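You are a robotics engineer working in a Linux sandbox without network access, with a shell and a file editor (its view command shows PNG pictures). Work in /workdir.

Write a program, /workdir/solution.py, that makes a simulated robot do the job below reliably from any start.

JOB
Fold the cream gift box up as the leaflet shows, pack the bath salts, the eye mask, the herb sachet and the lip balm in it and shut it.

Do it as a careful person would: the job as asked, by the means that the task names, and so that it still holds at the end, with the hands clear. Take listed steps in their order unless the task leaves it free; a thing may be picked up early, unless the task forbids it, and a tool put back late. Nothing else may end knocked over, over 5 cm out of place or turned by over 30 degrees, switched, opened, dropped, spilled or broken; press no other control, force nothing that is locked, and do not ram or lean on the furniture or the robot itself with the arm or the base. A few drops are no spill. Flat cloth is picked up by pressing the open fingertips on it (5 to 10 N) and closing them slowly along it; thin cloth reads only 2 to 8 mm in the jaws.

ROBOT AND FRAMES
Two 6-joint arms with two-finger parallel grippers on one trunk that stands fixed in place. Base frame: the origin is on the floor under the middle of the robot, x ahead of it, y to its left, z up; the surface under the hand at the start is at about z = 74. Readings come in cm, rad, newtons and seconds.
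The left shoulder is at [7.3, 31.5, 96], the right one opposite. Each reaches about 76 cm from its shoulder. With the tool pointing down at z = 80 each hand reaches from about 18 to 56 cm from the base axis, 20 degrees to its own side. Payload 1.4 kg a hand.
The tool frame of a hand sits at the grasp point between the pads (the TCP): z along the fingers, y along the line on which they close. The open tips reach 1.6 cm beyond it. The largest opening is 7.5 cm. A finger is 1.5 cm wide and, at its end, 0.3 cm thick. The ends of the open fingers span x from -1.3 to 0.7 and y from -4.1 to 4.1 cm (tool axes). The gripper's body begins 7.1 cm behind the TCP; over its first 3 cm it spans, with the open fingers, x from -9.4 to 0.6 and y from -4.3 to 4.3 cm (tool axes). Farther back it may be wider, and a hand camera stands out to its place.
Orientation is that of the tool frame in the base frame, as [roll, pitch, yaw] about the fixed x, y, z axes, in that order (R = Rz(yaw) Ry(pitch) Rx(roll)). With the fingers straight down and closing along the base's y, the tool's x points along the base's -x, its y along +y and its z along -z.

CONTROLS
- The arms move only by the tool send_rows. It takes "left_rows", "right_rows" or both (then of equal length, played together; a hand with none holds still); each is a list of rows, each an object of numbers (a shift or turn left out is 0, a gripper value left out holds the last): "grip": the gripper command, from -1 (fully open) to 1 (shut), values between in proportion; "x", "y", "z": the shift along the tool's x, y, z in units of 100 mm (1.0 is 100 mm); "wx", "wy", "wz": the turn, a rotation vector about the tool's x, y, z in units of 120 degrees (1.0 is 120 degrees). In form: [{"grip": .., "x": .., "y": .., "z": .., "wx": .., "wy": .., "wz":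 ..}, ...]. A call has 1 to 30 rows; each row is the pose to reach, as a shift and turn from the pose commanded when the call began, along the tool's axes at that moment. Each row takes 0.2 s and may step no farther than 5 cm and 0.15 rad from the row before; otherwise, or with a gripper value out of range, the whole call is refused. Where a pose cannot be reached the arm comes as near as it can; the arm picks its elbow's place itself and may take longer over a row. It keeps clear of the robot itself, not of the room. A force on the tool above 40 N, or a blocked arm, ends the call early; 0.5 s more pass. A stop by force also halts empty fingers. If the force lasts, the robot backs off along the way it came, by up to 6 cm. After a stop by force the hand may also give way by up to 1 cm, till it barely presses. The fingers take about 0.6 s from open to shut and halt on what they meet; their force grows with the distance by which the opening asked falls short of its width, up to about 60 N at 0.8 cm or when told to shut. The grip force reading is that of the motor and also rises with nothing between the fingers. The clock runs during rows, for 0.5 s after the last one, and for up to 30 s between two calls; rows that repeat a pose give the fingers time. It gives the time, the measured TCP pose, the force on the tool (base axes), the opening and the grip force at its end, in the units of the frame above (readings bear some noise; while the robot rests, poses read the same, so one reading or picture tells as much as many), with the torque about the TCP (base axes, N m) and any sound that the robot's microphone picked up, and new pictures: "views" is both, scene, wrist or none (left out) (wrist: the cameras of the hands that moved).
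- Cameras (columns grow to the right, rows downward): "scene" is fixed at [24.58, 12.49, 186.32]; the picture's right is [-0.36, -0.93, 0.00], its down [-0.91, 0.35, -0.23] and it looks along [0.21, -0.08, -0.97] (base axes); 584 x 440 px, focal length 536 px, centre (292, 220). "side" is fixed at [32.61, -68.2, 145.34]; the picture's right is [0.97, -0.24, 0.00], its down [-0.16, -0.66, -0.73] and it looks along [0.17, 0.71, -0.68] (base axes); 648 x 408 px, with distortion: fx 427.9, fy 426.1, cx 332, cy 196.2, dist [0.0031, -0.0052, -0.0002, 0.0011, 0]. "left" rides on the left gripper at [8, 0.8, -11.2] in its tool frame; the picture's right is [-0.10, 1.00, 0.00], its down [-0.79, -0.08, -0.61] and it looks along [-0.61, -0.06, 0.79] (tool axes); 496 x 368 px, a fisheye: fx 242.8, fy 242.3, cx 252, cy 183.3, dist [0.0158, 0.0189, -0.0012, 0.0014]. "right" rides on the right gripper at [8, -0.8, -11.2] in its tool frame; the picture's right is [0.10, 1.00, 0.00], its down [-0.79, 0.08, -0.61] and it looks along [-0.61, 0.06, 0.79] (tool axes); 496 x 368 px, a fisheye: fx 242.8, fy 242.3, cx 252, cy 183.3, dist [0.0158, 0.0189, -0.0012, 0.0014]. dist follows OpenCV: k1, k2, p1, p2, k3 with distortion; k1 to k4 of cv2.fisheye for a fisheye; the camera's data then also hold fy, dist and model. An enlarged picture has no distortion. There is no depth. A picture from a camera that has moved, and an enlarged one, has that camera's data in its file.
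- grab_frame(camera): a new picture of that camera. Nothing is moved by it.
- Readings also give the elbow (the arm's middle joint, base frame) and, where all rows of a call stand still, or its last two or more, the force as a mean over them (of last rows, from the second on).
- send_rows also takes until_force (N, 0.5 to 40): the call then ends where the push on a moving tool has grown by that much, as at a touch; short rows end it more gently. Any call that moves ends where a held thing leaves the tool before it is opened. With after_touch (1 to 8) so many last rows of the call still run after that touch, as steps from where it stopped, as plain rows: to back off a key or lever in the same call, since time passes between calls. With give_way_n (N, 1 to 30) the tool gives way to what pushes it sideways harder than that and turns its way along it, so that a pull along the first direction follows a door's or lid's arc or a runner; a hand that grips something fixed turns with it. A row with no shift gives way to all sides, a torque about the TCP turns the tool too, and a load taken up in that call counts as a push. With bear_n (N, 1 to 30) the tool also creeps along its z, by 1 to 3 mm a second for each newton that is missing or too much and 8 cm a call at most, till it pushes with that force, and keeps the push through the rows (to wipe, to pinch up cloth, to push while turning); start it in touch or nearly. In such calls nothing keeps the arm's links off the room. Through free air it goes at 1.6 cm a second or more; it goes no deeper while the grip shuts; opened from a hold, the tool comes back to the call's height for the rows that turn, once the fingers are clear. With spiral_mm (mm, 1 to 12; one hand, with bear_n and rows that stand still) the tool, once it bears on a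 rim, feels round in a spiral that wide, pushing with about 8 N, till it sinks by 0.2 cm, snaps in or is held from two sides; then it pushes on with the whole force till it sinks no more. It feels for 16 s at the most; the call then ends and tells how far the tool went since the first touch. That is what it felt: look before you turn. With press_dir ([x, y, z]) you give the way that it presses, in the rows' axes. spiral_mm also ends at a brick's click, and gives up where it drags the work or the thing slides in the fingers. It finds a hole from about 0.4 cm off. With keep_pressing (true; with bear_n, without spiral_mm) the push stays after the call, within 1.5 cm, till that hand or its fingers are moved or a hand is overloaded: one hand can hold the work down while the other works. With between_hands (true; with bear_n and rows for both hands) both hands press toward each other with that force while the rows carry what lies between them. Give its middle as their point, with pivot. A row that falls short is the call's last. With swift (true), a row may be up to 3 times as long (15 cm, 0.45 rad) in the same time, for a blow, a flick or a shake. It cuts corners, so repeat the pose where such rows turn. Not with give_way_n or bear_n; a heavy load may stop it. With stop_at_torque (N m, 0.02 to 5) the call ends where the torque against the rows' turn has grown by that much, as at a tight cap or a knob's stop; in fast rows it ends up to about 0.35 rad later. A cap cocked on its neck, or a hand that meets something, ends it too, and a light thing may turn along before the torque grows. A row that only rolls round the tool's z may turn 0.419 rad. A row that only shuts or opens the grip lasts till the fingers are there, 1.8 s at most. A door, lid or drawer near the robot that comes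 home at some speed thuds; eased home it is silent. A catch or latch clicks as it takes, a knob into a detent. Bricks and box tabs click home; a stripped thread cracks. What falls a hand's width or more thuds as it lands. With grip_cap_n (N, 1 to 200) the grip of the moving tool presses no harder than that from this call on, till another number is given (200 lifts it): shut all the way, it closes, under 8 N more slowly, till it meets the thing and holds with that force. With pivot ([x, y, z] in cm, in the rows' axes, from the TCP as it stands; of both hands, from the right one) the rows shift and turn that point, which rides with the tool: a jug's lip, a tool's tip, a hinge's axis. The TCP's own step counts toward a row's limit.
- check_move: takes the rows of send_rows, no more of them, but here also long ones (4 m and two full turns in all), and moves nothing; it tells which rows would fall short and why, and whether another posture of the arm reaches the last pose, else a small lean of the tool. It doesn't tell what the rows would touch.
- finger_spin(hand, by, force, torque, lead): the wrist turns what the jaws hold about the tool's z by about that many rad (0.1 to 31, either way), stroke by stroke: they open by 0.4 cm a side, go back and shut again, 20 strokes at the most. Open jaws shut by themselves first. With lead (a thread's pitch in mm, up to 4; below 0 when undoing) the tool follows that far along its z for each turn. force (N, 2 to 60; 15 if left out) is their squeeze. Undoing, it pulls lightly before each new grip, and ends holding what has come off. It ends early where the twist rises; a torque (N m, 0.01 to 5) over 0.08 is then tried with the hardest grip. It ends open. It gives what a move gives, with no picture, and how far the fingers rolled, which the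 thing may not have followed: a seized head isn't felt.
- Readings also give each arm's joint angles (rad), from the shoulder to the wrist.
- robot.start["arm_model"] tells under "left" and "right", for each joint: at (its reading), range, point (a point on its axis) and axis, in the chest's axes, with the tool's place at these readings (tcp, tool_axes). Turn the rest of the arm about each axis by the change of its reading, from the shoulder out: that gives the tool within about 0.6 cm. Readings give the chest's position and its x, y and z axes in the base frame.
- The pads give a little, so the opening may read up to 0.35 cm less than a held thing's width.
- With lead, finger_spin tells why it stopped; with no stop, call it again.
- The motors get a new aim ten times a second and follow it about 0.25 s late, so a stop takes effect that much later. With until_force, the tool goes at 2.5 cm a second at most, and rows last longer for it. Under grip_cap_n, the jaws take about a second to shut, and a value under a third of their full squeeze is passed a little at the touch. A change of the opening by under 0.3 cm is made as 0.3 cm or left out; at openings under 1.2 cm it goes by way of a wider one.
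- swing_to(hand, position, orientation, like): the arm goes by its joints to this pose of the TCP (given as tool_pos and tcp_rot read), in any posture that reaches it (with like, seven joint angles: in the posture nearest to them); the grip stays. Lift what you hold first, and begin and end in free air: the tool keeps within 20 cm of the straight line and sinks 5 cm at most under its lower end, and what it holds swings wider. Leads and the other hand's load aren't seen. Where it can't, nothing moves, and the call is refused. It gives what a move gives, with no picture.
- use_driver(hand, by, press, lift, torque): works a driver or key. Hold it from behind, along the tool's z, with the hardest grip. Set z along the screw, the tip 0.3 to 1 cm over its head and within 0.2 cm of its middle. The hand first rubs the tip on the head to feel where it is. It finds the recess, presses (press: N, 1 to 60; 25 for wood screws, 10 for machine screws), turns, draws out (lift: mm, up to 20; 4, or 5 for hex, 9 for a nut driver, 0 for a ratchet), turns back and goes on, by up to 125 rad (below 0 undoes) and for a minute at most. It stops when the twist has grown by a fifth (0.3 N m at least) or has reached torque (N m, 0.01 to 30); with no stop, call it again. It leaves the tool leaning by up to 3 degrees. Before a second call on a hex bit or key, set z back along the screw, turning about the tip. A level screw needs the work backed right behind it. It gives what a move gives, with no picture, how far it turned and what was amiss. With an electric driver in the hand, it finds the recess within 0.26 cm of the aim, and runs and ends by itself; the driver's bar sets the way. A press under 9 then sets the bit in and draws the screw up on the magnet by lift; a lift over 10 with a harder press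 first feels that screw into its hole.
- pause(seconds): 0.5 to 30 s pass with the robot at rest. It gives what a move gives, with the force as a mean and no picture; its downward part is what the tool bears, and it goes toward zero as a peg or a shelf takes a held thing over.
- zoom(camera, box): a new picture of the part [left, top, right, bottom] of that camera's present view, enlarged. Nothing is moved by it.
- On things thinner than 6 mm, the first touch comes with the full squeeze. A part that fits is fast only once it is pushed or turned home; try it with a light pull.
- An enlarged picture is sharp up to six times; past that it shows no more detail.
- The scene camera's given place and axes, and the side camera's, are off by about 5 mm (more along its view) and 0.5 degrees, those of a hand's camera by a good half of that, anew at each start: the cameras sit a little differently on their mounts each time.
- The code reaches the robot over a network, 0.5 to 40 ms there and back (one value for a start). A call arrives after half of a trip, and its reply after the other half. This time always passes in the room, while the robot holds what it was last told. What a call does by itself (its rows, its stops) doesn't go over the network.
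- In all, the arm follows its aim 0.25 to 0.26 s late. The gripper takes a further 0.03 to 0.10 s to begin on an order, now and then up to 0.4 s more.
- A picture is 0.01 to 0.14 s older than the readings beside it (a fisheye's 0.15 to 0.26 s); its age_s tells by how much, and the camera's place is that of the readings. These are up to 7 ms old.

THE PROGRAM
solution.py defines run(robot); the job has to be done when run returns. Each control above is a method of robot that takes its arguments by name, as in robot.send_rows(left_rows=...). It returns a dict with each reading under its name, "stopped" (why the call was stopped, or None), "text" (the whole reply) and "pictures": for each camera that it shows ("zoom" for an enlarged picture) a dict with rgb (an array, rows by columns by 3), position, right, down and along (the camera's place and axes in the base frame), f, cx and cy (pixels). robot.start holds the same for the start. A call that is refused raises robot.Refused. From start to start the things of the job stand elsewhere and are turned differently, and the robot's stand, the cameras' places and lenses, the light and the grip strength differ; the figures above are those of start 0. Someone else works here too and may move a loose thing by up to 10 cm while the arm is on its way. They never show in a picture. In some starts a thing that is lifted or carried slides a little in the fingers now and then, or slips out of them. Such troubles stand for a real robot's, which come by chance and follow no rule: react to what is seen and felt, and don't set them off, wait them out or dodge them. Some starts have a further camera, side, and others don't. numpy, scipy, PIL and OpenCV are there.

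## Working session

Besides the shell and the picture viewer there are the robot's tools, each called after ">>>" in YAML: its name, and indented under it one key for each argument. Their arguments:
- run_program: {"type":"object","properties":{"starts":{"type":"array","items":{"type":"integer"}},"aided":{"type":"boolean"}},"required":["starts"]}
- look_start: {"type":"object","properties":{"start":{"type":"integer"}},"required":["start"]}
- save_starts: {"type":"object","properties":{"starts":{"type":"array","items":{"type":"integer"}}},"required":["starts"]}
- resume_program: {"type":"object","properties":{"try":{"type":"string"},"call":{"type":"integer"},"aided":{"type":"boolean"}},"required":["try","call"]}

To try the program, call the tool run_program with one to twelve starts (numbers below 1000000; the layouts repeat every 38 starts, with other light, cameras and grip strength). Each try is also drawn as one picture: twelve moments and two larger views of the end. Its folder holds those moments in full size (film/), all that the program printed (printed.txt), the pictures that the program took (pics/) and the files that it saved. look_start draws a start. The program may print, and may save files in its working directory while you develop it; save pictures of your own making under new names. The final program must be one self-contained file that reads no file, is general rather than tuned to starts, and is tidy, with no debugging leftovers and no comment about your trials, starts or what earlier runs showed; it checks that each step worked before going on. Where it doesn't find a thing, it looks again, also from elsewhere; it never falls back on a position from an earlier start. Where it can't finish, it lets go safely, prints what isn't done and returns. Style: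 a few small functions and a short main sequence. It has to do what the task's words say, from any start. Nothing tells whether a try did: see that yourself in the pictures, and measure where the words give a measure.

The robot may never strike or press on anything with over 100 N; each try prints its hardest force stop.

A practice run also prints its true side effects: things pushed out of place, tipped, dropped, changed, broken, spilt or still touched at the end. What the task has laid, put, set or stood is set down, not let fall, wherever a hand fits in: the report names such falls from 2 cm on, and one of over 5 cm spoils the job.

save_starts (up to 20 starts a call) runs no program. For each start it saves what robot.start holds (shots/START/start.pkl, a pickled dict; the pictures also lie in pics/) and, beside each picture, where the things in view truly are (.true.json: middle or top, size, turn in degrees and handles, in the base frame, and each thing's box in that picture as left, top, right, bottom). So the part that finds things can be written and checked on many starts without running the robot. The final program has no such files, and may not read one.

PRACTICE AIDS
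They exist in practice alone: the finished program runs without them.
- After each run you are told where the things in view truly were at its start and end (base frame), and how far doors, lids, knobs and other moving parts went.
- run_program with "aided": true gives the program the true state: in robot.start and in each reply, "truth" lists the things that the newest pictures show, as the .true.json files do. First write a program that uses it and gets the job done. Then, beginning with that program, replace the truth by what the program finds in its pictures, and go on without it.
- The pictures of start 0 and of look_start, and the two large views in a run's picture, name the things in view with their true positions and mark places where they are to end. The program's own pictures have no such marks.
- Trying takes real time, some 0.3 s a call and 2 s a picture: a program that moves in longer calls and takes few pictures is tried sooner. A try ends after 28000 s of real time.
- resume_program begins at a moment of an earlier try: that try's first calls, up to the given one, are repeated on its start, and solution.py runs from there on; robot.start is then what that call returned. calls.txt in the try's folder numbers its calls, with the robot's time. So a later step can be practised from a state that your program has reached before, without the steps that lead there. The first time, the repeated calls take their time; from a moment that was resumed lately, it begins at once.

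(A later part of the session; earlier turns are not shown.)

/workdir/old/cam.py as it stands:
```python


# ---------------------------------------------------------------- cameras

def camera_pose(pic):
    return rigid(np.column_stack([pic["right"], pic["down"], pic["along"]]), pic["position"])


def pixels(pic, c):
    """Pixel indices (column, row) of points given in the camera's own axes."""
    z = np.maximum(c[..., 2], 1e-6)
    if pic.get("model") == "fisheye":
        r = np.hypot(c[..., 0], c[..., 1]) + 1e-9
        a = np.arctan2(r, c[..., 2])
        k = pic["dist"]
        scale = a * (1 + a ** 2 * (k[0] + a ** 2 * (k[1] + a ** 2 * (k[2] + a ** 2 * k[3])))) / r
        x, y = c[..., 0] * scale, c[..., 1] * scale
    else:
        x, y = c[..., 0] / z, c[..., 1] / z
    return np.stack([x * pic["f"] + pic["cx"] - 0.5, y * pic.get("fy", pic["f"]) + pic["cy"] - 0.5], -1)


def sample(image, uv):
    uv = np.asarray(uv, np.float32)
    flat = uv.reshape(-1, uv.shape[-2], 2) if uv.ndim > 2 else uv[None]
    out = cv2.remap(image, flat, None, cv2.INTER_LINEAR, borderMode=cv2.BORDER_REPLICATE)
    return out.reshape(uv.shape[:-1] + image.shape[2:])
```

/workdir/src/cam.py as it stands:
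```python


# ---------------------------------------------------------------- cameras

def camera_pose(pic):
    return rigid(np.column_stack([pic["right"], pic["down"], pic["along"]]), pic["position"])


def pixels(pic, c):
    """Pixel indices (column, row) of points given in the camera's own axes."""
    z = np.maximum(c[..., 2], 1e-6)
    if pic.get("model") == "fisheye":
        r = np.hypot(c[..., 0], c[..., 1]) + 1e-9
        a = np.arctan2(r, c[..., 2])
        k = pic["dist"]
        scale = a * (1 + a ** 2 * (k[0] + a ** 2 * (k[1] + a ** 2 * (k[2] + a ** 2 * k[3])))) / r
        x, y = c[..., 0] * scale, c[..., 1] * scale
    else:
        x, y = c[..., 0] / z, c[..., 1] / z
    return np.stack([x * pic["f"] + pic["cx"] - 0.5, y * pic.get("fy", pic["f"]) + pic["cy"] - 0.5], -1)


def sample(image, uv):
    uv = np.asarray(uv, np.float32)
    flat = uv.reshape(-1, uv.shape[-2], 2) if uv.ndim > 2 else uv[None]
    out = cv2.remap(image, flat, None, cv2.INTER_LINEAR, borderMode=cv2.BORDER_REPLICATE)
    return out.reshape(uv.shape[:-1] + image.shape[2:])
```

View /workdir/v/a.png

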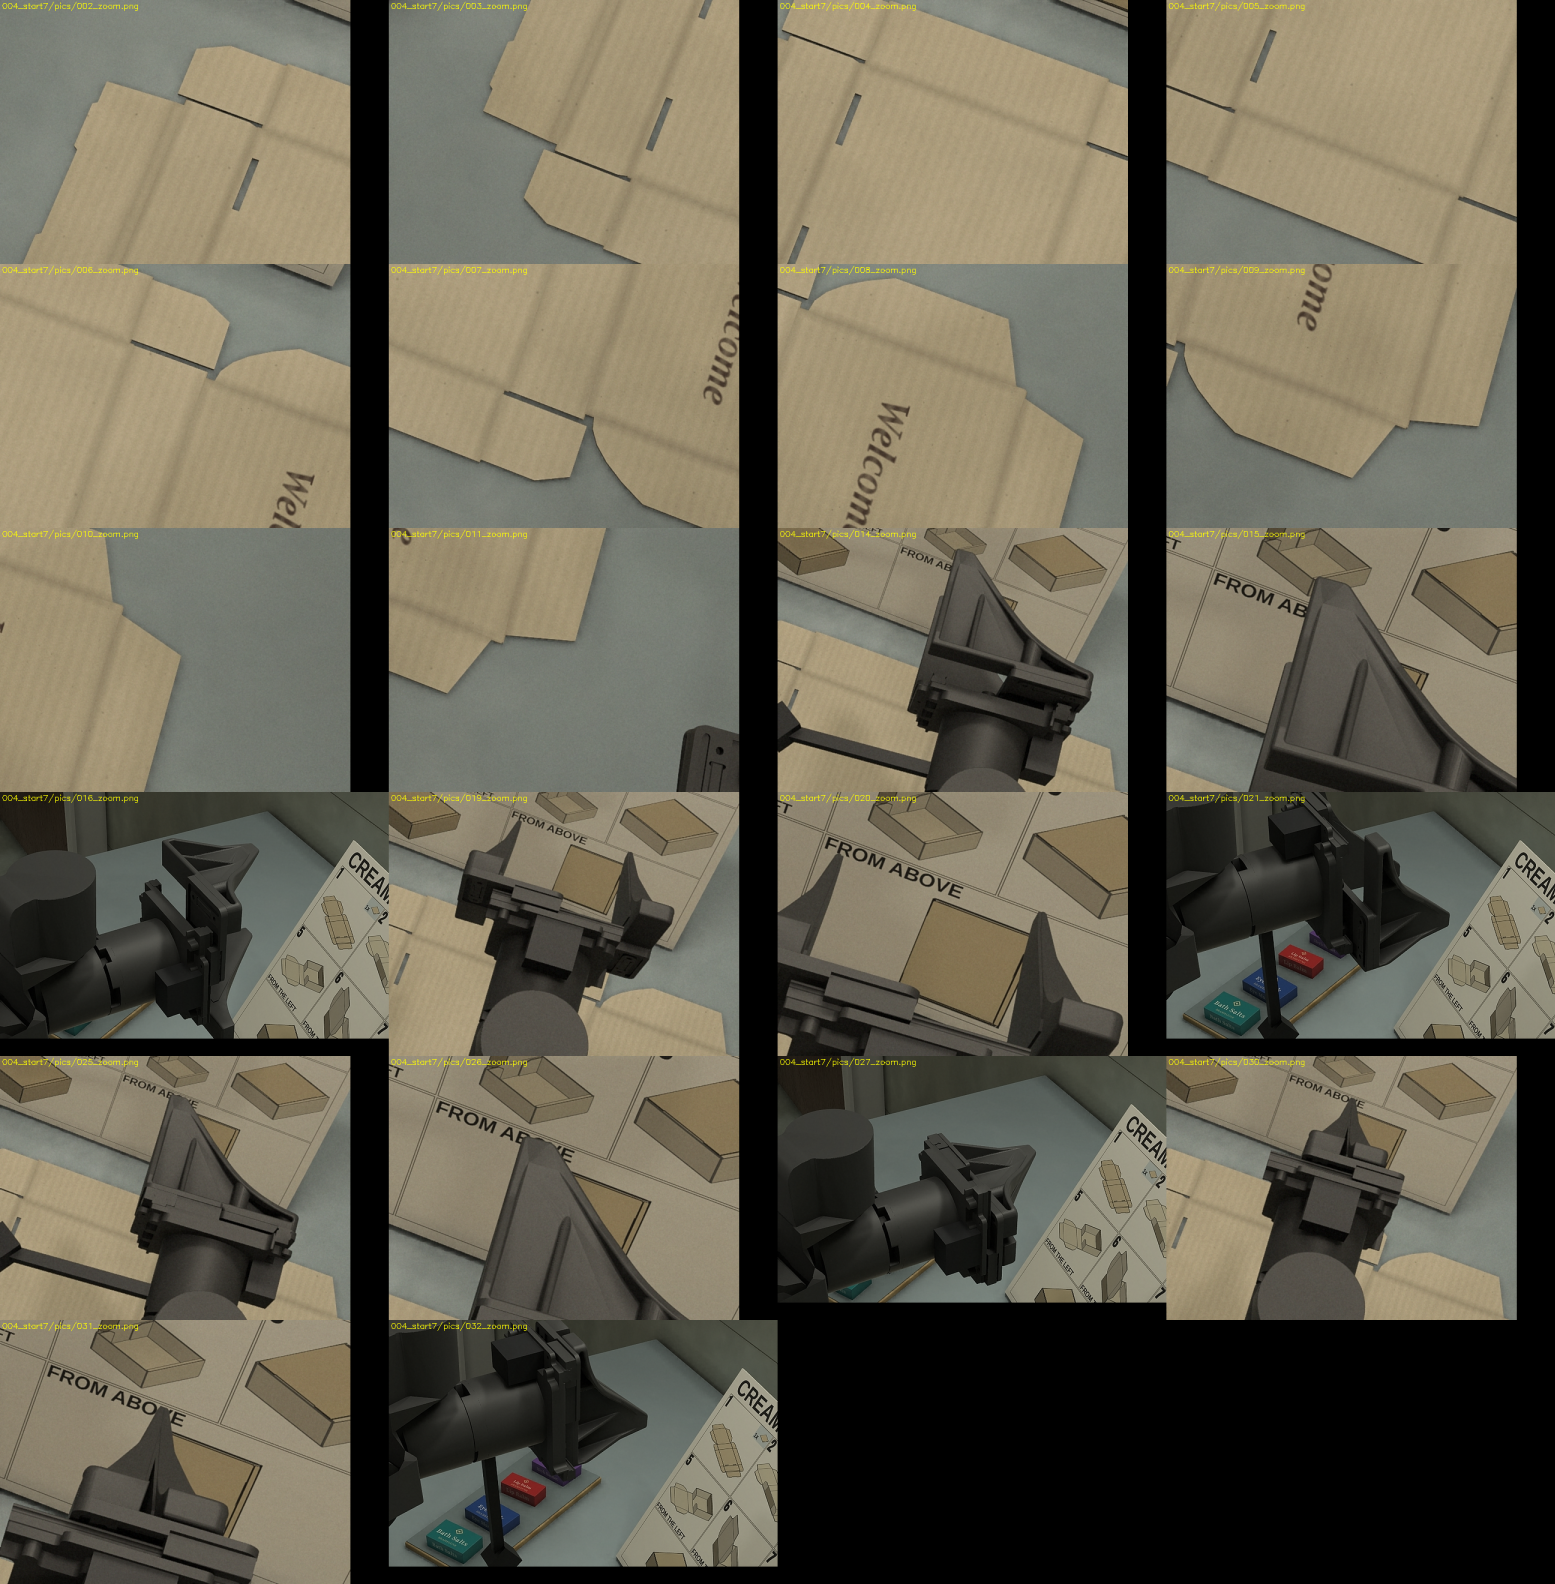

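```bash
cd /workdir && ls && wc -l src/* && cat tools/mk.sh
```

```text
__pycache__
old
pics
runs
shots
solution.py
src
start0
tools
v
  106 src/arm.py
   27 src/cam.py
   21 src/e1.py
   37 src/e2.py
   39 src/e3.py
   30 src/e4.py
   36 src/e5.py
   42 src/e6.py
  209 src/est.py
  138 src/kin.py
   52 src/model.py
   51 src/xb.py
  788 total
#!/bin/bash
cd /workdir/src; cat kin.py model.py cam.py est.py arm.py xb.py "$@" > ../solution.py; python3 -m py_compile ../solution.py
```

```bash
cd /workdir && cat src/kin.py src/model.py src/cam.py src/arm.py
```

```text
import numpy as np
import cv2
from scipy.spatial.transform import Rotation

# ---------------------------------------------------------------- geometry
# Lengths are in cm. A hand's pose is a 4 x 4 matrix: the tool's axes, placed at the fingertips.

UP = np.array([0.0, 0.0, 1.0])


def unit(v):
    v = np.asarray(v, float)
    return v / (np.linalg.norm(v) + 1e-12)


def cross(a, b):
    return np.array([a[1] * b[2] - a[2] * b[1], a[2] * b[0] - a[0] * b[2], a[0] * b[1] - a[1] * b[0]])


def rotation(vector):
    return cv2.Rodrigues(np.asarray(vector, float))[0]


def rotvec(R):
    return Rotation.from_matrix(R).as_rotvec()


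def turn(axis, degrees):
    return rotation(unit(axis) * np.radians(degrees))


def heading(degrees):
    return np.array([np.cos(np.radians(degrees)), np.sin(np.radians(degrees)), 0.0])


def rigid(R, t):
    T = np.eye(4)
    T[:3, :3], T[:3, 3] = R, t
    return T


def nudge(six):
    return rigid(rotation(six[3:]), six[:3])


def inverse(T):
    return rigid(T[:3, :3].T, -T[:3, :3].T @ T[:3, 3])


def carry(T, points):
    return np.asarray(points, float) @ T[:3, :3].T + T[:3, 3]


def shifted(T, by):
    return rigid(T[:3, :3], T[:3, 3] + by)


def between(A, B, part):
    R = A[:3, :3] @ rotation(part * rotvec(A[:3, :3].T @ B[:3, :3]))
    return rigid(R, A[:3, 3] + part * (B[:3, 3] - A[:3, 3]))


def apart(A, B):
    """Distance (cm) and angle (rad) between two poses."""
    return np.linalg.norm(B[:3, 3] - A[:3, 3]), np.linalg.norm(rotvec(A[:3, :3].T @ B[:3, :3]))


def frame(z, x):
    """Tool axes with the fingers along z and the hand camera towards x."""
    z = unit(z)
    x = unit(np.asarray(x, float) - z * np.dot(x, z))
    return np.column_stack([x, cross(z, x), z])


def lean(towards, tilt, camera):
    """Tool axes pointing down with the camera on one heading, then leant over towards another (degrees)."""
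    return turn(cross(UP, heading(towards)), tilt) @ frame(-UP, heading(camera))


# ---------------------------------------------------------------- the arms

SIDE = {"left": 1.0, "right": -1.0}
TIP = 1.6
ARM_BASE = np.array([6.0, -30.0, 96.0])
JOINT_LOW = np.array([-2.583, -1.536, 0.35, -1.536, 0.035, -2.059])
JOINT_HIGH = np.array([3.019, 2.059, 3.054, 1.536, 3.107, 2.059])


def forward(hand, q):
    """The hand's pose at these joint angles, and a point and the axis of each joint. The left arm is a mirror image."""
    mirror = np.array([1.0, -SIDE[hand], 1.0])
    out, n = heading(np.degrees(q[0])), heading(np.degrees(q[0]) + 90)

    def along(pitch):
        return np.sin(pitch) * out + np.cos(pitch) * UP

    shoulder = ARM_BASE + 2.0 * out
    elbow = shoulder + 26.4 * along(q[1])
    fore = elbow + 24.5 * along(q[1] + q[2]) - 6.0 * along(q[1] + q[2] + np.pi / 2)
    u = along(q[1] + q[2] + q[3])
    wrist = fore + 7.4 * u
    z, x0 = np.cos(q[4]) * n + np.sin(q[4]) * u, cross(n, u)
    x = np.cos(q[5]) * x0 + np.sin(q[5]) * cross(z, x0)
    pose = rigid(frame(z * mirror, x * mirror), (wrist + (16.63 + TIP) * z + 4.4 * x) * mirror)
    points = np.array([ARM_BASE, shoulder, elbow, fore, wrist, wrist]) * mirror
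    return pose, points, np.array([UP, n, n, n, x0, z]) * mirror * mirror[1]


def joints_for(hand, pose):
    """Joint angles for a pose; where it is too far away, the elbow's angle falls below its range."""
    mirror = np.array([1.0, -SIDE[hand], 1.0])
    x, z = pose[:3, 0] * mirror, pose[:3, 2] * mirror
    wrist = pose[:3, 3] * mirror - (16.63 + TIP) * z - 4.4 * x - ARM_BASE
    q1 = np.arctan2(wrist[1], wrist[0])
    out, n = heading(np.degrees(q1)), heading(np.degrees(q1) + 90)
    pitch = np.arctan2(z @ out, z[2])
    u = np.sin(pitch) * out + np.cos(pitch) * UP
    r, h = (wrist - 7.4 * u) @ out - 2.0, wrist[2] - 7.4 * u[2]
    a, b = 26.4, np.hypot(24.5, 6.0)
    c = (r * r + h * h - a * a - b * b) / (2 * a * b)
    bend = np.arccos(np.clip(c, -1, 1))
    q2 = np.arctan2(r, h) - np.arctan2(b * np.sin(bend), a + b * np.cos(bend))
    q3 = bend + np.arctan2(6.0, 24.5) - max(0.0, c - 1)
    q4 = (pitch - q2 - q3 + np.pi) % (2 * np.pi) - np.pi
    x0 = cross(n, u)
    return np.array([q1, q2, q3, q4, np.arccos(np.clip(z @ n, -1, 1)), np.arctan2(cross(x0, x) @ z, x0 @ x)])


def joint_margin(hand, pose):
    """How far (rad) a pose lies inside the joints' ranges; negative where it can't be reached."""
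    q = joints_for(hand, pose)
    return float(np.minimum(q - JOINT_LOW, JOINT_HIGH - q).min())


def jacobian(hand, q):
    """Shift of the fingertips (cm) for a radian of each joint."""
    pose, points, axes = forward(hand, q)
    return np.cross(axes, pose[:3, 3] - points).T


# ---------------------------------------------------------------- the box
# Box frame (cm): origin under the middle of the floor, x to its right side, y to the lid, z up.

TABLE = 74.0
CARD = 0.3


def mirrored(half):
    return half + [(-x, y) for x, y in reversed(half)]


def box_panels():
    """name: (parent, a point of the crease, the way out from the crease, outline in the flat blank)"""
    panels = {
        "floor": (None, (0, 0), (0, 0), mirrored([(8.65, -7.91), (8.65, 7.91)])),
        "front": ("floor", (0, -7.91), (0, -1), mirrored([(8.62, -7.91), (8.77, -8.4), (8.77, -12.81)])),
        "top": ("front", (0, -12.81), (0, -1), mirrored([(8.33, -12.81), (8.33, -13.5)])),
        "inner": ("top", (0, -13.5), (0, -1), mirrored([(8.32, -13.5), (8.03, -18.08), (6.5, -18.08), (6.2, -18.38),
                                                       (3.22, -18.38), (2.95, -18.08)])),
        "back": ("floor", (0, 7.91), (0, 1), mirrored([(8.6, 7.91), (8.6, 12.81)])),
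        "lid": ("back", (0, 12.81), (0, 1), mirrored([(8.22, 12.81), (8.22, 27.6)])),
        "flap": ("lid", (0, 27.6), (0, 1), mirrored([(7.68, 27.6), (6.5, 31.62)])),
    }
    for s, tag in ((1, "+"), (-1, "-")):
        for name, parent, at, out, outline in (
            ("side", "floor", (8.65, 0), (1, 0), [(8.65, -7.57), (13.5, -7.57), (13.5, 7.57), (8.65, 7.57)]),
            ("front ear", "side" + tag, (0, -7.57), (0, -1),
             [(8.95, -7.57), (8.95, -13.45), (12.28, -13.45), (13.3, -11.43), (13.3, -7.57)]),
            ("back ear", "side" + tag, (0, 7.57), (0, 1),
             [(8.95, 7.57), (13.28, 7.57), (13.28, 11.2), (12.26, 13.17), (8.95, 13.17)]),
            ("wing", "lid", (8.2, 0), (1, 0), [(8.2, 13.44), (8.95, 13.6), (9.75, 14.12), (10.6, 15.05), (11.4, 16.25),
                                               (12.22, 17.88), (12.22, 25.25), (8.2, 26.86)]),
        ):
            panels[name + tag] = (parent, (s * at[0], at[1]), (s * out[0], out[1]), [(s * x, y) for x, y in outline])
    return panels


PANELS = box_panels()
SLOTS = [[(s * 2.9, -7.45), (s * 6.55, -7.45), (s * 6.55, -6.96), (s * 2.9, -6.96)] for s in (1, -1)]


def folded(angles):
    """For each panel, the map from the flat blank to the box frame at these crease angles (degrees)."""
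    maps = {"floor": np.eye(4)}
    for name, (parent, at, out, _) in PANELS.items():
        if parent:
            R = rotation(np.radians(angles.get(name, 0.0)) * np.array([out[1], -out[0], 0]))
            pivot = np.array([*at, CARD / 2])
            maps[name] = maps[parent] @ rigid(R, pivot - R @ pivot)
    return maps


# ---------------------------------------------------------------- cameras

def camera_pose(pic):
    return rigid(np.column_stack([pic["right"], pic["down"], pic["along"]]), pic["position"])


def pixels(pic, c):
    """Pixel indices (column, row) of points given in the camera's own axes."""
    z = np.maximum(c[..., 2], 1e-6)
    if pic.get("model") == "fisheye":
        r = np.hypot(c[..., 0], c[..., 1]) + 1e-9
        a = np.arctan2(r, c[..., 2])
        k = pic["dist"]
        scale = a * (1 + a ** 2 * (k[0] + a ** 2 * (k[1] + a ** 2 * (k[2] + a ** 2 * k[3])))) / r
        x, y = c[..., 0] * scale, c[..., 1] * scale
    else:
        x, y = c[..., 0] / z, c[..., 1] / z
    return np.stack([x * pic["f"] + pic["cx"] - 0.5, y * pic.get("fy", pic["f"]) + pic["cy"] - 0.5], -1)


def sample(image, uv):
    uv = np.asarray(uv, np.float32)
    flat = uv.reshape(-1, uv.shape[-2], 2) if uv.ndim > 2 else uv[None]
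    out = cv2.remap(image, flat, None, cv2.INTER_LINEAR, borderMode=cv2.BORDER_REPLICATE)
    return out.reshape(uv.shape[:-1] + image.shape[2:])


# ---------------------------------------------------------------- moving the soft arms

STIFFNESS = np.array([80.0, 80.0, 80.0, 20.0, 10.0, 10.0]) * 100      # N cm for a radian
DRAG_UP = np.array([5.0, 13.0, 12.0, 10.0, 9.0, 7.0]) / 1000          # how far a moving joint trails its aim
DRAG_DOWN = np.array([5.0, 20.0, 12.0, 12.0, 9.0, 7.0]) / 1000


class Trouble(Exception):
    pass


class Arm:
    """Moves a hand through true poses, allowing for its joints' offsets, friction and softness."""

    def __init__(self, robot, hand, belief):
        self.robot, self.hand, self.belief = robot, hand, belief
        self.read(robot.start)
        self.aim, self.wanted = self.read_pose, self.q
        self.lead, self.push = np.zeros(6), np.zeros(3)

    def read(self, reply):
        R = Rotation.from_euler("xyz", reply[self.hand + "_tcp_rot"]).as_matrix()
        self.reply = reply
        self.read_pose = rigid(R, reply[self.hand + "_tool_pos"] + TIP * R[:, 2])
        self.q = joints_for(self.hand, self.read_pose)
        self.width = reply[self.hand + "_width"]

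    def true_pose(self, q):
        return forward(self.hand, q + self.belief[self.hand])[0]

    @property
    def pose(self):
        return self.true_pose(self.q)

    @property
    def goal(self):
        return self.true_pose(self.wanted)

    def joints(self, pose):
        return joints_for(self.hand, pose) - self.belief[self.hand]

    def move(self, *poses, pace=2.5, **options):
        """Along straight lines through the poses, pace cm a row."""
        path, start = [], self.goal
        for pose in poses:
            far, angle = apart(start, pose)
            n = int(max(far / pace, angle / min(0.11, 0.07 * pace))) + 1
            path += [self.joints(between(start, pose, k / n)) for k in range(1, n + 1)]
            start = pose
        return self.follow(path, **options)

    def swing(self, pose, **options):
        """Through free air, all joints turning evenly."""
        change = self.joints(pose) - self.wanted
        far, angle = apart(self.goal, pose)
        n = int(max(far / 3.5, angle / 0.11, np.abs(change).max() / 0.11)) + 1
        return self.follow([self.wanted + change * k / n for k in range(1, n + 1)], **options)

    def follow(self, path, push=(0, 0, 0), width=None, hold=0, **options):
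        """Plays a path of joint readings while the push on the fingertips (N) goes over to the one given."""
        aims, pushes = [self.aim], np.linspace(self.push, push, len(path) + 1)[1:]
        for q, force in zip(path, pushes):
            self.lead = np.clip(self.lead + 6 * (q - self.wanted), np.minimum(self.lead, -DRAG_DOWN),
                                np.maximum(self.lead, DRAG_UP))
            self.wanted, self.push = q, force
            q = np.clip(q + self.lead + force @ jacobian(self.hand, q) / STIFFNESS, JOINT_LOW + 0.01, JOINT_HIGH - 0.01)
            last, aim = aims[-1], forward(self.hand, q)[0]
            far, angle = apart(last, aim)
            n = int(max(far / 4.6, angle / 0.145)) + 1
            aims += [between(last, aim, k / n) for k in range(1, n + 1)]
        aims = aims[1:] + aims[-1:] * hold
        for k in range(0, len(aims), 30):
            rows = [self.row(aim, width) for aim in aims[k:k + 30]]
            self.read(self.robot.send_rows(**{self.hand + "_rows": rows}, **options))
            self.aim = aims[k:k + 30][-1]
            if self.reply["stopped"] or any("out of reach" in key for key in self.reply):
                self.aim, self.wanted, self.lead, self.push = self.read_pose, self.q, np.zeros(6), np.zeros(3)
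                raise Trouble(f"the {self.hand} arm was stopped: {self.reply['stopped'] or 'out of reach'}")
        return self.pose[:3, 3] - self.goal[:3, 3]

    def row(self, aim, width):
        to_tcp = rigid(np.eye(3), -TIP * UP)
        step = inverse(self.aim @ to_tcp) @ aim @ to_tcp
        numbers = [*step[:3, 3] / 10, *np.degrees(rotvec(step[:3, :3])) / 120]
        row = dict(zip(("x", "y", "z", "wx", "wy", "wz"), map(float, numbers)))
        return row if width is None else {**row, "grip": 1 - 2 * width / 7.5}

    def settle(self, within=0.1):
        """In free air: takes up what the hand still lacks of its goal."""
        for _ in range(3):
            if apart(self.pose, self.goal)[0] < within:
                break
            goal, self.wanted = self.wanted, self.q
            self.lead = np.clip(joints_for(self.hand, self.aim) - self.q, -2 * DRAG_DOWN, 2 * DRAG_UP)
            self.follow([goal])

    def grip(self, width, **options):
        self.follow([self.wanted], push=self.push, width=width, **options)

    def press(self, force):
        """Pushes with that force (N) from where the fingertips are."""
        self.wanted = self.q
        self.lead = np.clip(6 * (force @ jacobian(self.hand, self.q)) / STIFFNESS, -DRAG_DOWN, DRAG_UP) * 0.5
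        return self.follow([self.q] * 4, push=force)
```

```bash
cd /workdir && cat src/est.py src/xb.py src/e6.py
```

```text
# ---------------------------------------------------------------- what is known, and how well

CREASES = [name for name in PANELS if name != "floor"]
MOUNT = [0.3] * 3 + [0.007] * 3
SPREAD = {"left": [0.03] * 6, "right": [0.03] * 6, "left camera": MOUNT, "right camera": MOUNT,
          "scene camera": [0.6, 0.6, 1.2] + [0.01] * 3, "sway": [0.08] * 3 + [0.004] * 3,
          "box": [2.0, 2.0, 0.05, 0.1], "creases": [0.2] * len(CREASES)}


class Belief:
    """Kalman estimate of the joints' offsets, the cameras' mounts, the box's place and its creases' angles."""

    def __init__(self):
        ends = np.cumsum([len(s) for s in SPREAD.values()])
        self.index = {name: np.arange(end - len(s), end) for (name, s), end in zip(SPREAD.items(), ends)}
        self.index.update({name: self.index["creases"][[k]] for k, name in enumerate(CREASES)})
        self.x = np.zeros(ends[-1])
        self.P = np.diag(np.concatenate(list(SPREAD.values())) ** 2)

    def __getitem__(self, name):
        return self.x[self.index[name]]

    def assume(self, name, value, spread):
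        i = self.index[name]
        self.x[i], self.P[i, :], self.P[:, i] = value, 0, 0
        self.P[i, i] = np.square(spread)

    def doubt(self, name, spread):
        self.P[self.index[name], self.index[name]] += np.square(spread)

    def slopes(self, predict, names):
        """The prediction, and how it changes with each of the unknowns named."""
        base = predict()
        J = np.zeros((*base.shape, len(self.x)))
        for i in np.concatenate([self.index[name] for name in names]):
            self.x[i] += 1e-4
            J[..., i] = (predict() - base) / 1e-4
            self.x[i] -= 1e-4
        return base, J

    def fuse(self, before, J, miss, noise, slack=0.0):
        """One step of a robust update of the estimate `before`. Returns the covariance that goes with it."""
        miss = miss + J @ (self.x - before)
        step, prior = self.x - before, np.linalg.inv(self.P)
        for wide in (4.0, 2.0, 1.0, 1.0):
            weight = 1 / noise ** 2 / (1 + ((miss - J @ step) / (wide * np.maximum(slack, noise))) ** 2)
            P = np.linalg.inv(prior + J.T @ (J * weight[:, None]))
            step = P @ J.T @ (weight * miss)
        self.x = before + step
        return P

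    def learn(self, predict, names, seen, noise):
        base, J = self.slopes(predict, names)
        spread = np.sqrt(((J @ self.P) * J).sum(1))
        self.P = self.fuse(self.x.copy(), J, seen - base, np.full(len(J), noise), spread)

    @property
    def box(self):
        x, y, z, yaw = self["box"]
        return rigid(rotation(yaw * UP), [x, y, z])

    @property
    def angles(self):
        return dict(zip(CREASES, self["creases"]))


class View:
    """A picture together with the way its camera's true pose follows from the belief."""

    def __init__(self, belief, pic, arm=None):
        self.belief, self.pic, self.arm = belief, pic, arm
        self.name = arm.hand if arm else "scene"
        self.q = arm.q if arm else None
        self.mount = inverse(arm.read_pose) @ camera_pose(pic) if arm else camera_pose(pic)
        self.unknowns = [self.name + " camera"] + ([self.name, "sway"] if arm else [])
        rgb = cv2.GaussianBlur(pic["rgb"].astype(np.float32), (0, 0), 0.7)
        self.light = rgb.mean(2)
        self.warmth = (rgb[..., 0] - rgb[..., 2]) / (self.light + 10)

    def on_hand(self):
        return self.mount @ nudge(self.belief[self.name + " camera"])

    def camera(self):
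        if not self.arm:
            return self.on_hand()
        return self.arm.true_pose(self.q) @ nudge(self.belief["sway"]) @ self.on_hand()

    def pixels(self, points):
        return pixels(self.pic, carry(inverse(self.camera()), points))


def outline_samples():
    """Points along the panels' edges in the flat blank: panel number, place and outward direction."""
    found = []
    for k, (_, _, _, outline) in enumerate(PANELS.values()):
        corners = np.array(outline, float)
        sign = np.sign(cv2.contourArea(corners.astype(np.float32), True))
        for a, b in zip(corners, np.roll(corners, -1, 0)):
            along = unit(b - a)
            for s in np.arange(0.3, np.linalg.norm(b - a) - 0.2, 0.5):
                found.append([k, *(a + s * along), CARD / 2, sign * along[1], -sign * along[0], 0])
    found = np.array(found)
    return found[:, 0].astype(int), found[:, 1:4], found[:, 4:]


EDGE_PANEL, EDGE_POINT, EDGE_OUT = outline_samples()


def panel_poses(belief):
    return belief.box @ np.array(list(folded(belief.angles).values()))


def place(poses, points):
    return np.einsum("nij,nj->ni", poses[:, :3, :3], points) + poses[:, :3, 3]


def first_hits(poses, eye, points):
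    """For rays from the eye through the points, where each first meets a panel (1 is at the point), and which."""
    nearest, which = np.full(len(points), np.inf), np.full(len(points), -1)
    for k, (T, mask) in enumerate(zip(poses, PANEL_MASKS)):
        e, p = carry(inverse(T), eye), carry(inverse(T), points)
        for face in (0.0, CARD):
            t = (face - e[2]) / (p[:, 2] - e[2] + 1e-9)
            cell = np.clip(((e + t[:, None] * (p - e))[:, :2] + 35) * 10, 0, 699).astype(int)
            hit = (mask[cell[:, 1], cell[:, 0]] > 0) & (t > 0) & (t < nearest)
            nearest[hit], which[hit] = t[hit], k
    return nearest, which


PANEL_MASKS = [cv2.fillPoly(np.zeros((700, 700), np.uint8), [((np.array(o) + 35) * 160 - 8).astype(np.int32)], 1, shift=4)
               for _, _, _, o in PANELS.values()]


def outlines(view):
    """The edge points that show against the table: panel, place in the blank, and outward direction in the picture."""
    poses, eye = panel_poses(view.belief), view.camera()[:3, 3]
    T = poses[EDGE_PANEL]
    middle = place(T, EDGE_POINT)
    local_eye = np.einsum("nji,nj->ni", T[:, :3, :3], eye - middle)
    far_face = -np.sign(local_eye[:, 2]) * np.sign((local_eye * EDGE_OUT).sum(1))
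    points = EDGE_POINT + far_face[:, None] * UP * CARD / 2
    along = np.cross(UP, EDGE_OUT)
    across = np.cross(along, local_eye)
    across *= (np.sign((across * EDGE_OUT).sum(1)) / np.linalg.norm(across, axis=1))[:, None]
    uv = view.pixels(place(T, points))
    tangent = view.pixels(place(T, points + 0.05 * along)) - uv
    normal = tangent[:, ::-1] * [1, -1] / (np.linalg.norm(tangent, axis=1)[:, None] + 1e-9)
    normal *= np.sign((normal * (view.pixels(place(T, points + 0.05 * across)) - uv)).sum(1))[:, None]
    clear = np.all([first_hits(poses, eye, place(T, points + gap * across))[1] < 0 for gap in (0.2, 0.7)], 0)
    size = np.array(view.light.shape[::-1])
    keep = clear & np.all((uv > 6) & (uv < size - 6), 1) & (carry(inverse(view.camera()), middle)[:, 2] > 2)
    return EDGE_PANEL[keep], points[keep], normal[keep]


def nearest_edges(view, uv, normal, reach):
    """How far out along each normal the card ends in the picture, and whether it does."""
    s = np.arange(-reach.max() - 3, reach.max() + 3.01, 0.5)
    line = uv[:, None] + normal[:, None] * s[None, :, None]
    warmth, light = sample(view.warmth, line), sample(view.light, line)
    drop = (warmth[:, :-4] - warmth[:, 4:]) * (np.minimum(light[:, :-4], light[:, 4:]) > 55)
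    k = (drop * (np.abs(s[2:-2]) <= reach[:, None]))[:, 1:-1].argmax(1) + 1
    a, b, c = (drop[np.arange(len(k)), k + d] for d in (-1, 0, 1))
    return s[2:-2][k] + 0.25 * np.clip((a - c) / (a - 2 * b + c - 1e-9), -1, 1), b > 0.1


def fit_box(view):
    """Brings the belief in line with the box's outline in a picture. Returns the share of it that was found."""
    belief = view.belief
    belief.assume("sway", 0, SPREAD["sway"])
    before, P, share = belief.x.copy(), belief.P, 0.0
    for most in (25, 14, 8, 4, 3):
        panel, points, normal = outlines(view)
        if len(panel) < 10:
            return 0.0
        uv, J = belief.slopes(lambda: view.pixels(place(panel_poses(belief)[panel], points)),
                              view.unknowns + ["box", "creases"])
        J = np.einsum("ni,nij->nj", normal, J)
        reach = np.clip(2.5 * np.sqrt(((J @ belief.P) * J).sum(1)), 3, most)
        miss, found = nearest_edges(view, uv, normal, reach)
        P = belief.fuse(before, J[found], miss[found], np.ones(found.sum()), reach[found] / 4)
        share = np.mean(found & (np.abs(miss) < 1.5))
    belief.P = P
    return share


def fit_fingertips(view):
    """Learns where the hand camera sits from the dark fingertips against the card."""
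    half = view.arm.width / 2 + 0.17
    tips = np.array([[0.6, y, 0.03] for y in ((-half, half) if half > 2 else (0.0,))])

    def predict():
        return pixels(view.pic, carry(inverse(view.on_hand()), tips)).ravel()

    seen = []
    for u, v in predict().reshape(-1, 2):
        grid = np.stack(np.meshgrid(u + np.arange(-18, 18, 0.25), v + np.arange(-18, 30, 0.25)), -1)
        patch = sample(view.light, grid)
        dark = patch < np.mean(np.percentile(patch, [5, 70]))
        count, labels = cv2.connectedComponents(dark.astype(np.uint8))
        rows, columns = np.nonzero(labels == np.argmax(np.bincount(labels[-1], dark[-1], count)))
        if np.percentile(patch, 70) < 2 * np.percentile(patch, 5) or not 8 < rows.min() < 150:
            return False
        top = rows < rows.min() + 8
        seen += [grid[rows[top], columns[top], 0].mean(), grid[rows.min(), 0, 1]]
    view.seen = np.array(seen) - predict()
    view.belief.learn(predict, [view.name + " camera"], np.array(seen), 0.5)
    return True

import pickle
np.set_printoptions(precision=2,suppress=True,linewidth=170)
SHORT={'right side':'side+','left side':'side-','right front ear':'front ear+','left front ear':'front ear-','right back ear':'back ear+','left back ear':'back ear-','front wall':'front','wall top':'top','inner wall':'inner','back wall':'back','lid':'lid','right lid wing':'wing+','left lid wing':'wing-','lid flap':'flap'}
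class Spy:
    def __init__(s,robot): s.r=robot; s.start=robot.start; s.T={}; s.n=0; s.log=[]; s.note(robot.start); s.Refused=robot.Refused
    def note(s,r):
        s.now={t['name']:t for t in r.get('truth',[])}; s.T.update(s.now)
        for k,v in r.items():
            if 'sound' in k or 'heard' in k or 'micro' in k: print('  !!',s.n,k,v)
        s.log.append({k:v for k,v in r.items() if k not in('pictures','text')})
    def __getattr__(s,name):
        def f(**kw):
            r=getattr(s.r,name)(**kw); s.n+=1; s.note(r); return r
        return f
    def angles(s): return {SHORT[n[15:]]:t['now'] for n,t in s.now.items() if 'now' in t and n[15:] in SHORT}
    def save(s): pickle.dump(s.log,open('log.pkl','wb'))
class X:
    def __init__(s,robot):
        s.r=Spy(robot); s.b=Belief(); s.L=Arm(s.r,'left',s.b); s.R=Arm(s.r,'right',s.b)
        t=s.r.T['cream gift box']; s.b.assume('box',[*t['centre'][:2],74,np.radians(t['yaw'])],[.1,.1,.03,.01])
    def p(s,v): return carry(s.b.box,v)
    def d(s,v): return s.b.box[:3,:3]@np.array(v,float)
    def at(s,v,R): return rigid(R,s.p(v))
    def loc(s,a): return carry(inverse(s.b.box),a.pose[:3,3])
    def look(s,a,tips=False):
        v=View(s.b,s.r.grab_frame(camera=a.hand)['pictures'][a.hand],a)
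        if tips: fit_fingertips(v)
        return fit_box(v)
    def scene(s): s.r.grab_frame(camera='scene')
    def zoom(s,cam='side',c=(0,0,3),half=16):
        pic=s.r.start['pictures'][cam]; P=s.p(c)
        u=pixels(pic,carry(inverse(camera_pose(pic)),P)); k=half*pic['f']/np.linalg.norm(P-pic['position'])
        H,W=pic['rgb'].shape[:2]
        s.r.zoom(camera=cam,box=[int(v) for v in (max(0,u[0]-k*W/H),max(0,u[1]-k),min(W,u[0]+k*W/H),min(H,u[1]+k))])
    def st(s,tag,a=None):
        t=s.r.T['cream gift box']
        print(s.r.n,tag,'' if a is None else f'tip {s.loc(a)} goal {carry(inverse(s.b.box),a.goal[:3,3])}','box',t['centre'],t['yaw'],t['tilt'],{k:v for k,v in s.r.angles().items() if abs(v)>.5})
    def sync(s):
        t=s.r.T['cream gift box']; y=np.radians(t['yaw']); y+=2*np.pi*round((s.b['box'][3]-y)/2/np.pi)
        s.b.assume('box',[*t['centre'][:2],74,y],[.05,.05,.02,.007])
        for k,v in s.r.angles().items(): s.b.assume(k,v,.3)
    def park(s,a):
        sg=SIDE[a.hand]; a.move(shifted(a.goal,UP*max(0,90-a.goal[2,3]))); a.swing(rigid(lean(0,0,sg*140),[24,sg*42,94]))
    def calib(s,a):
        sg=SIDE[a.hand]
        for k,(v,R) in enumerate((((0,0,14),lean(sg*140,15,sg*160)),((-4,-sg*2,7),lean(sg*120,40,sg*120)),((5,-sg*2,7),lean(sg*70,20,sg*70)))):
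            T=s.at(v,R)
            if joint_margin(a.hand,T)<.05: print('skip',k); continue
            a.swing(T,width=7.5 if k==0 else 0,hold=3); s.look(a,True)
        print(a.hand,(s.b[a.hand]*1000).round(0),s.b[a.hand+' camera'][:3])
def force(x,a):
    r=x.r.pause(seconds=.6); return (x.b.box[:3,:3].T@r[a.hand+'_force']).round(1)
def run(robot):
    x=X(robot); L,R=x.L,x.R
    x.park(R); x.calib(L); x.park(L); x.calib(R)
    x.park(R); x.zoom('scene',(0,0,0),17)
    RL=lean(115,40,115)
    L.swing(x.at((1,-3,6),RL)); L.move(x.at((1,-3,1.5),RL)); L.settle(); L.move(x.at((1,-3,0.2),RL),pace=.5)
    L.press([0,0,-25]); x.sync()
    az=np.degrees(x.b['box'][3])+90
    for s,tag in ((-1,'-'),(1,'+')):
        RR=lean(az,25,az); F=9; Y=4
        at=lambda r,z: x.at((s*(8.65+r),Y,z),RR)
        ang=lambda: x.r.angles().get('side'+tag)
        loc=lambda: np.array([s*x.loc(R)[0]-8.65,x.loc(R)[2]])
        out=lambda t: print(' ',t,loc(),ang(),end='')
        print('margin',joint_margin('right',at(5.5,0)))
        R.swing(at(6,7))
        for cycle in range(4):
            a0=ang(); r0=4.85*np.cos(np.radians(a0))
            R.move(at(r0+.7,1)); R.settle()
            R.move(at(r0+.7,0),pace=.3,push=[0,0,-3]); out('down'); z0=loc()[1]
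            R.move(at(r0+.2,z0),pace=.2,push=x.d((-s*3,0,-2))); 
            R.move(*[at(r0+.2,z0)]*5,push=x.d((-s*F,0,-2))); out('push'); r1=loc()[0]
            A=a0+(12 if a0<2.5 else 25 if a0<8 else 45)
            path=[at(r1+4.85*np.cos(np.radians(a))-r0,z0+4.85*(np.sin(np.radians(a))-np.sin(np.radians(a0)))) for a in np.linspace(a0,A,6)]
            R.move(*path[1:2],pace=.1,push=x.d((-s*F,0,0))); R.move(*path[2:],pace=.15,push=x.d((-s*F,0,0))); out('up'); print(force(x,R),end='')
            x.r.pause(seconds=15); out('held')
            R.move(shifted(R.goal,x.d((s*2.5,0,0))),pace=.4); out('out'); print()
            if ang()>15: break
        if ang()<15: continue
        def arc(a,r): return at(r*np.cos(np.radians(a))+.4*np.sin(np.radians(a)),.15+r*np.sin(np.radians(a)))
        R.move(at(6,.8))
        for A,t in (((75,0),(95,0),(115,0),(135,0),(135,15)) if s<0 else ((120,0),(120,5),(120,20),(150,0))):
            a0=max(10,int(ang())-25)
            R.move(*[arc(a,3.6) for a in range(a0,A+1,5)]); out(A); print(force(x,R),end='')
            if t: x.r.pause(seconds=t)
            R.move(*[arc(a,3.6) for a in range(A,max(9,A-70),-5)]); out('back'); print()
        x.r.pause(seconds=20); out('20s'); print()
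        R.move(shifted(R.goal,x.d((s*2,0,0)))); R.move(shifted(R.goal,[0,0,8]))
    x.park(R); x.zoom();x.zoom('scene',(0,0,0),17); x.st('end')
    x.r.save()
```

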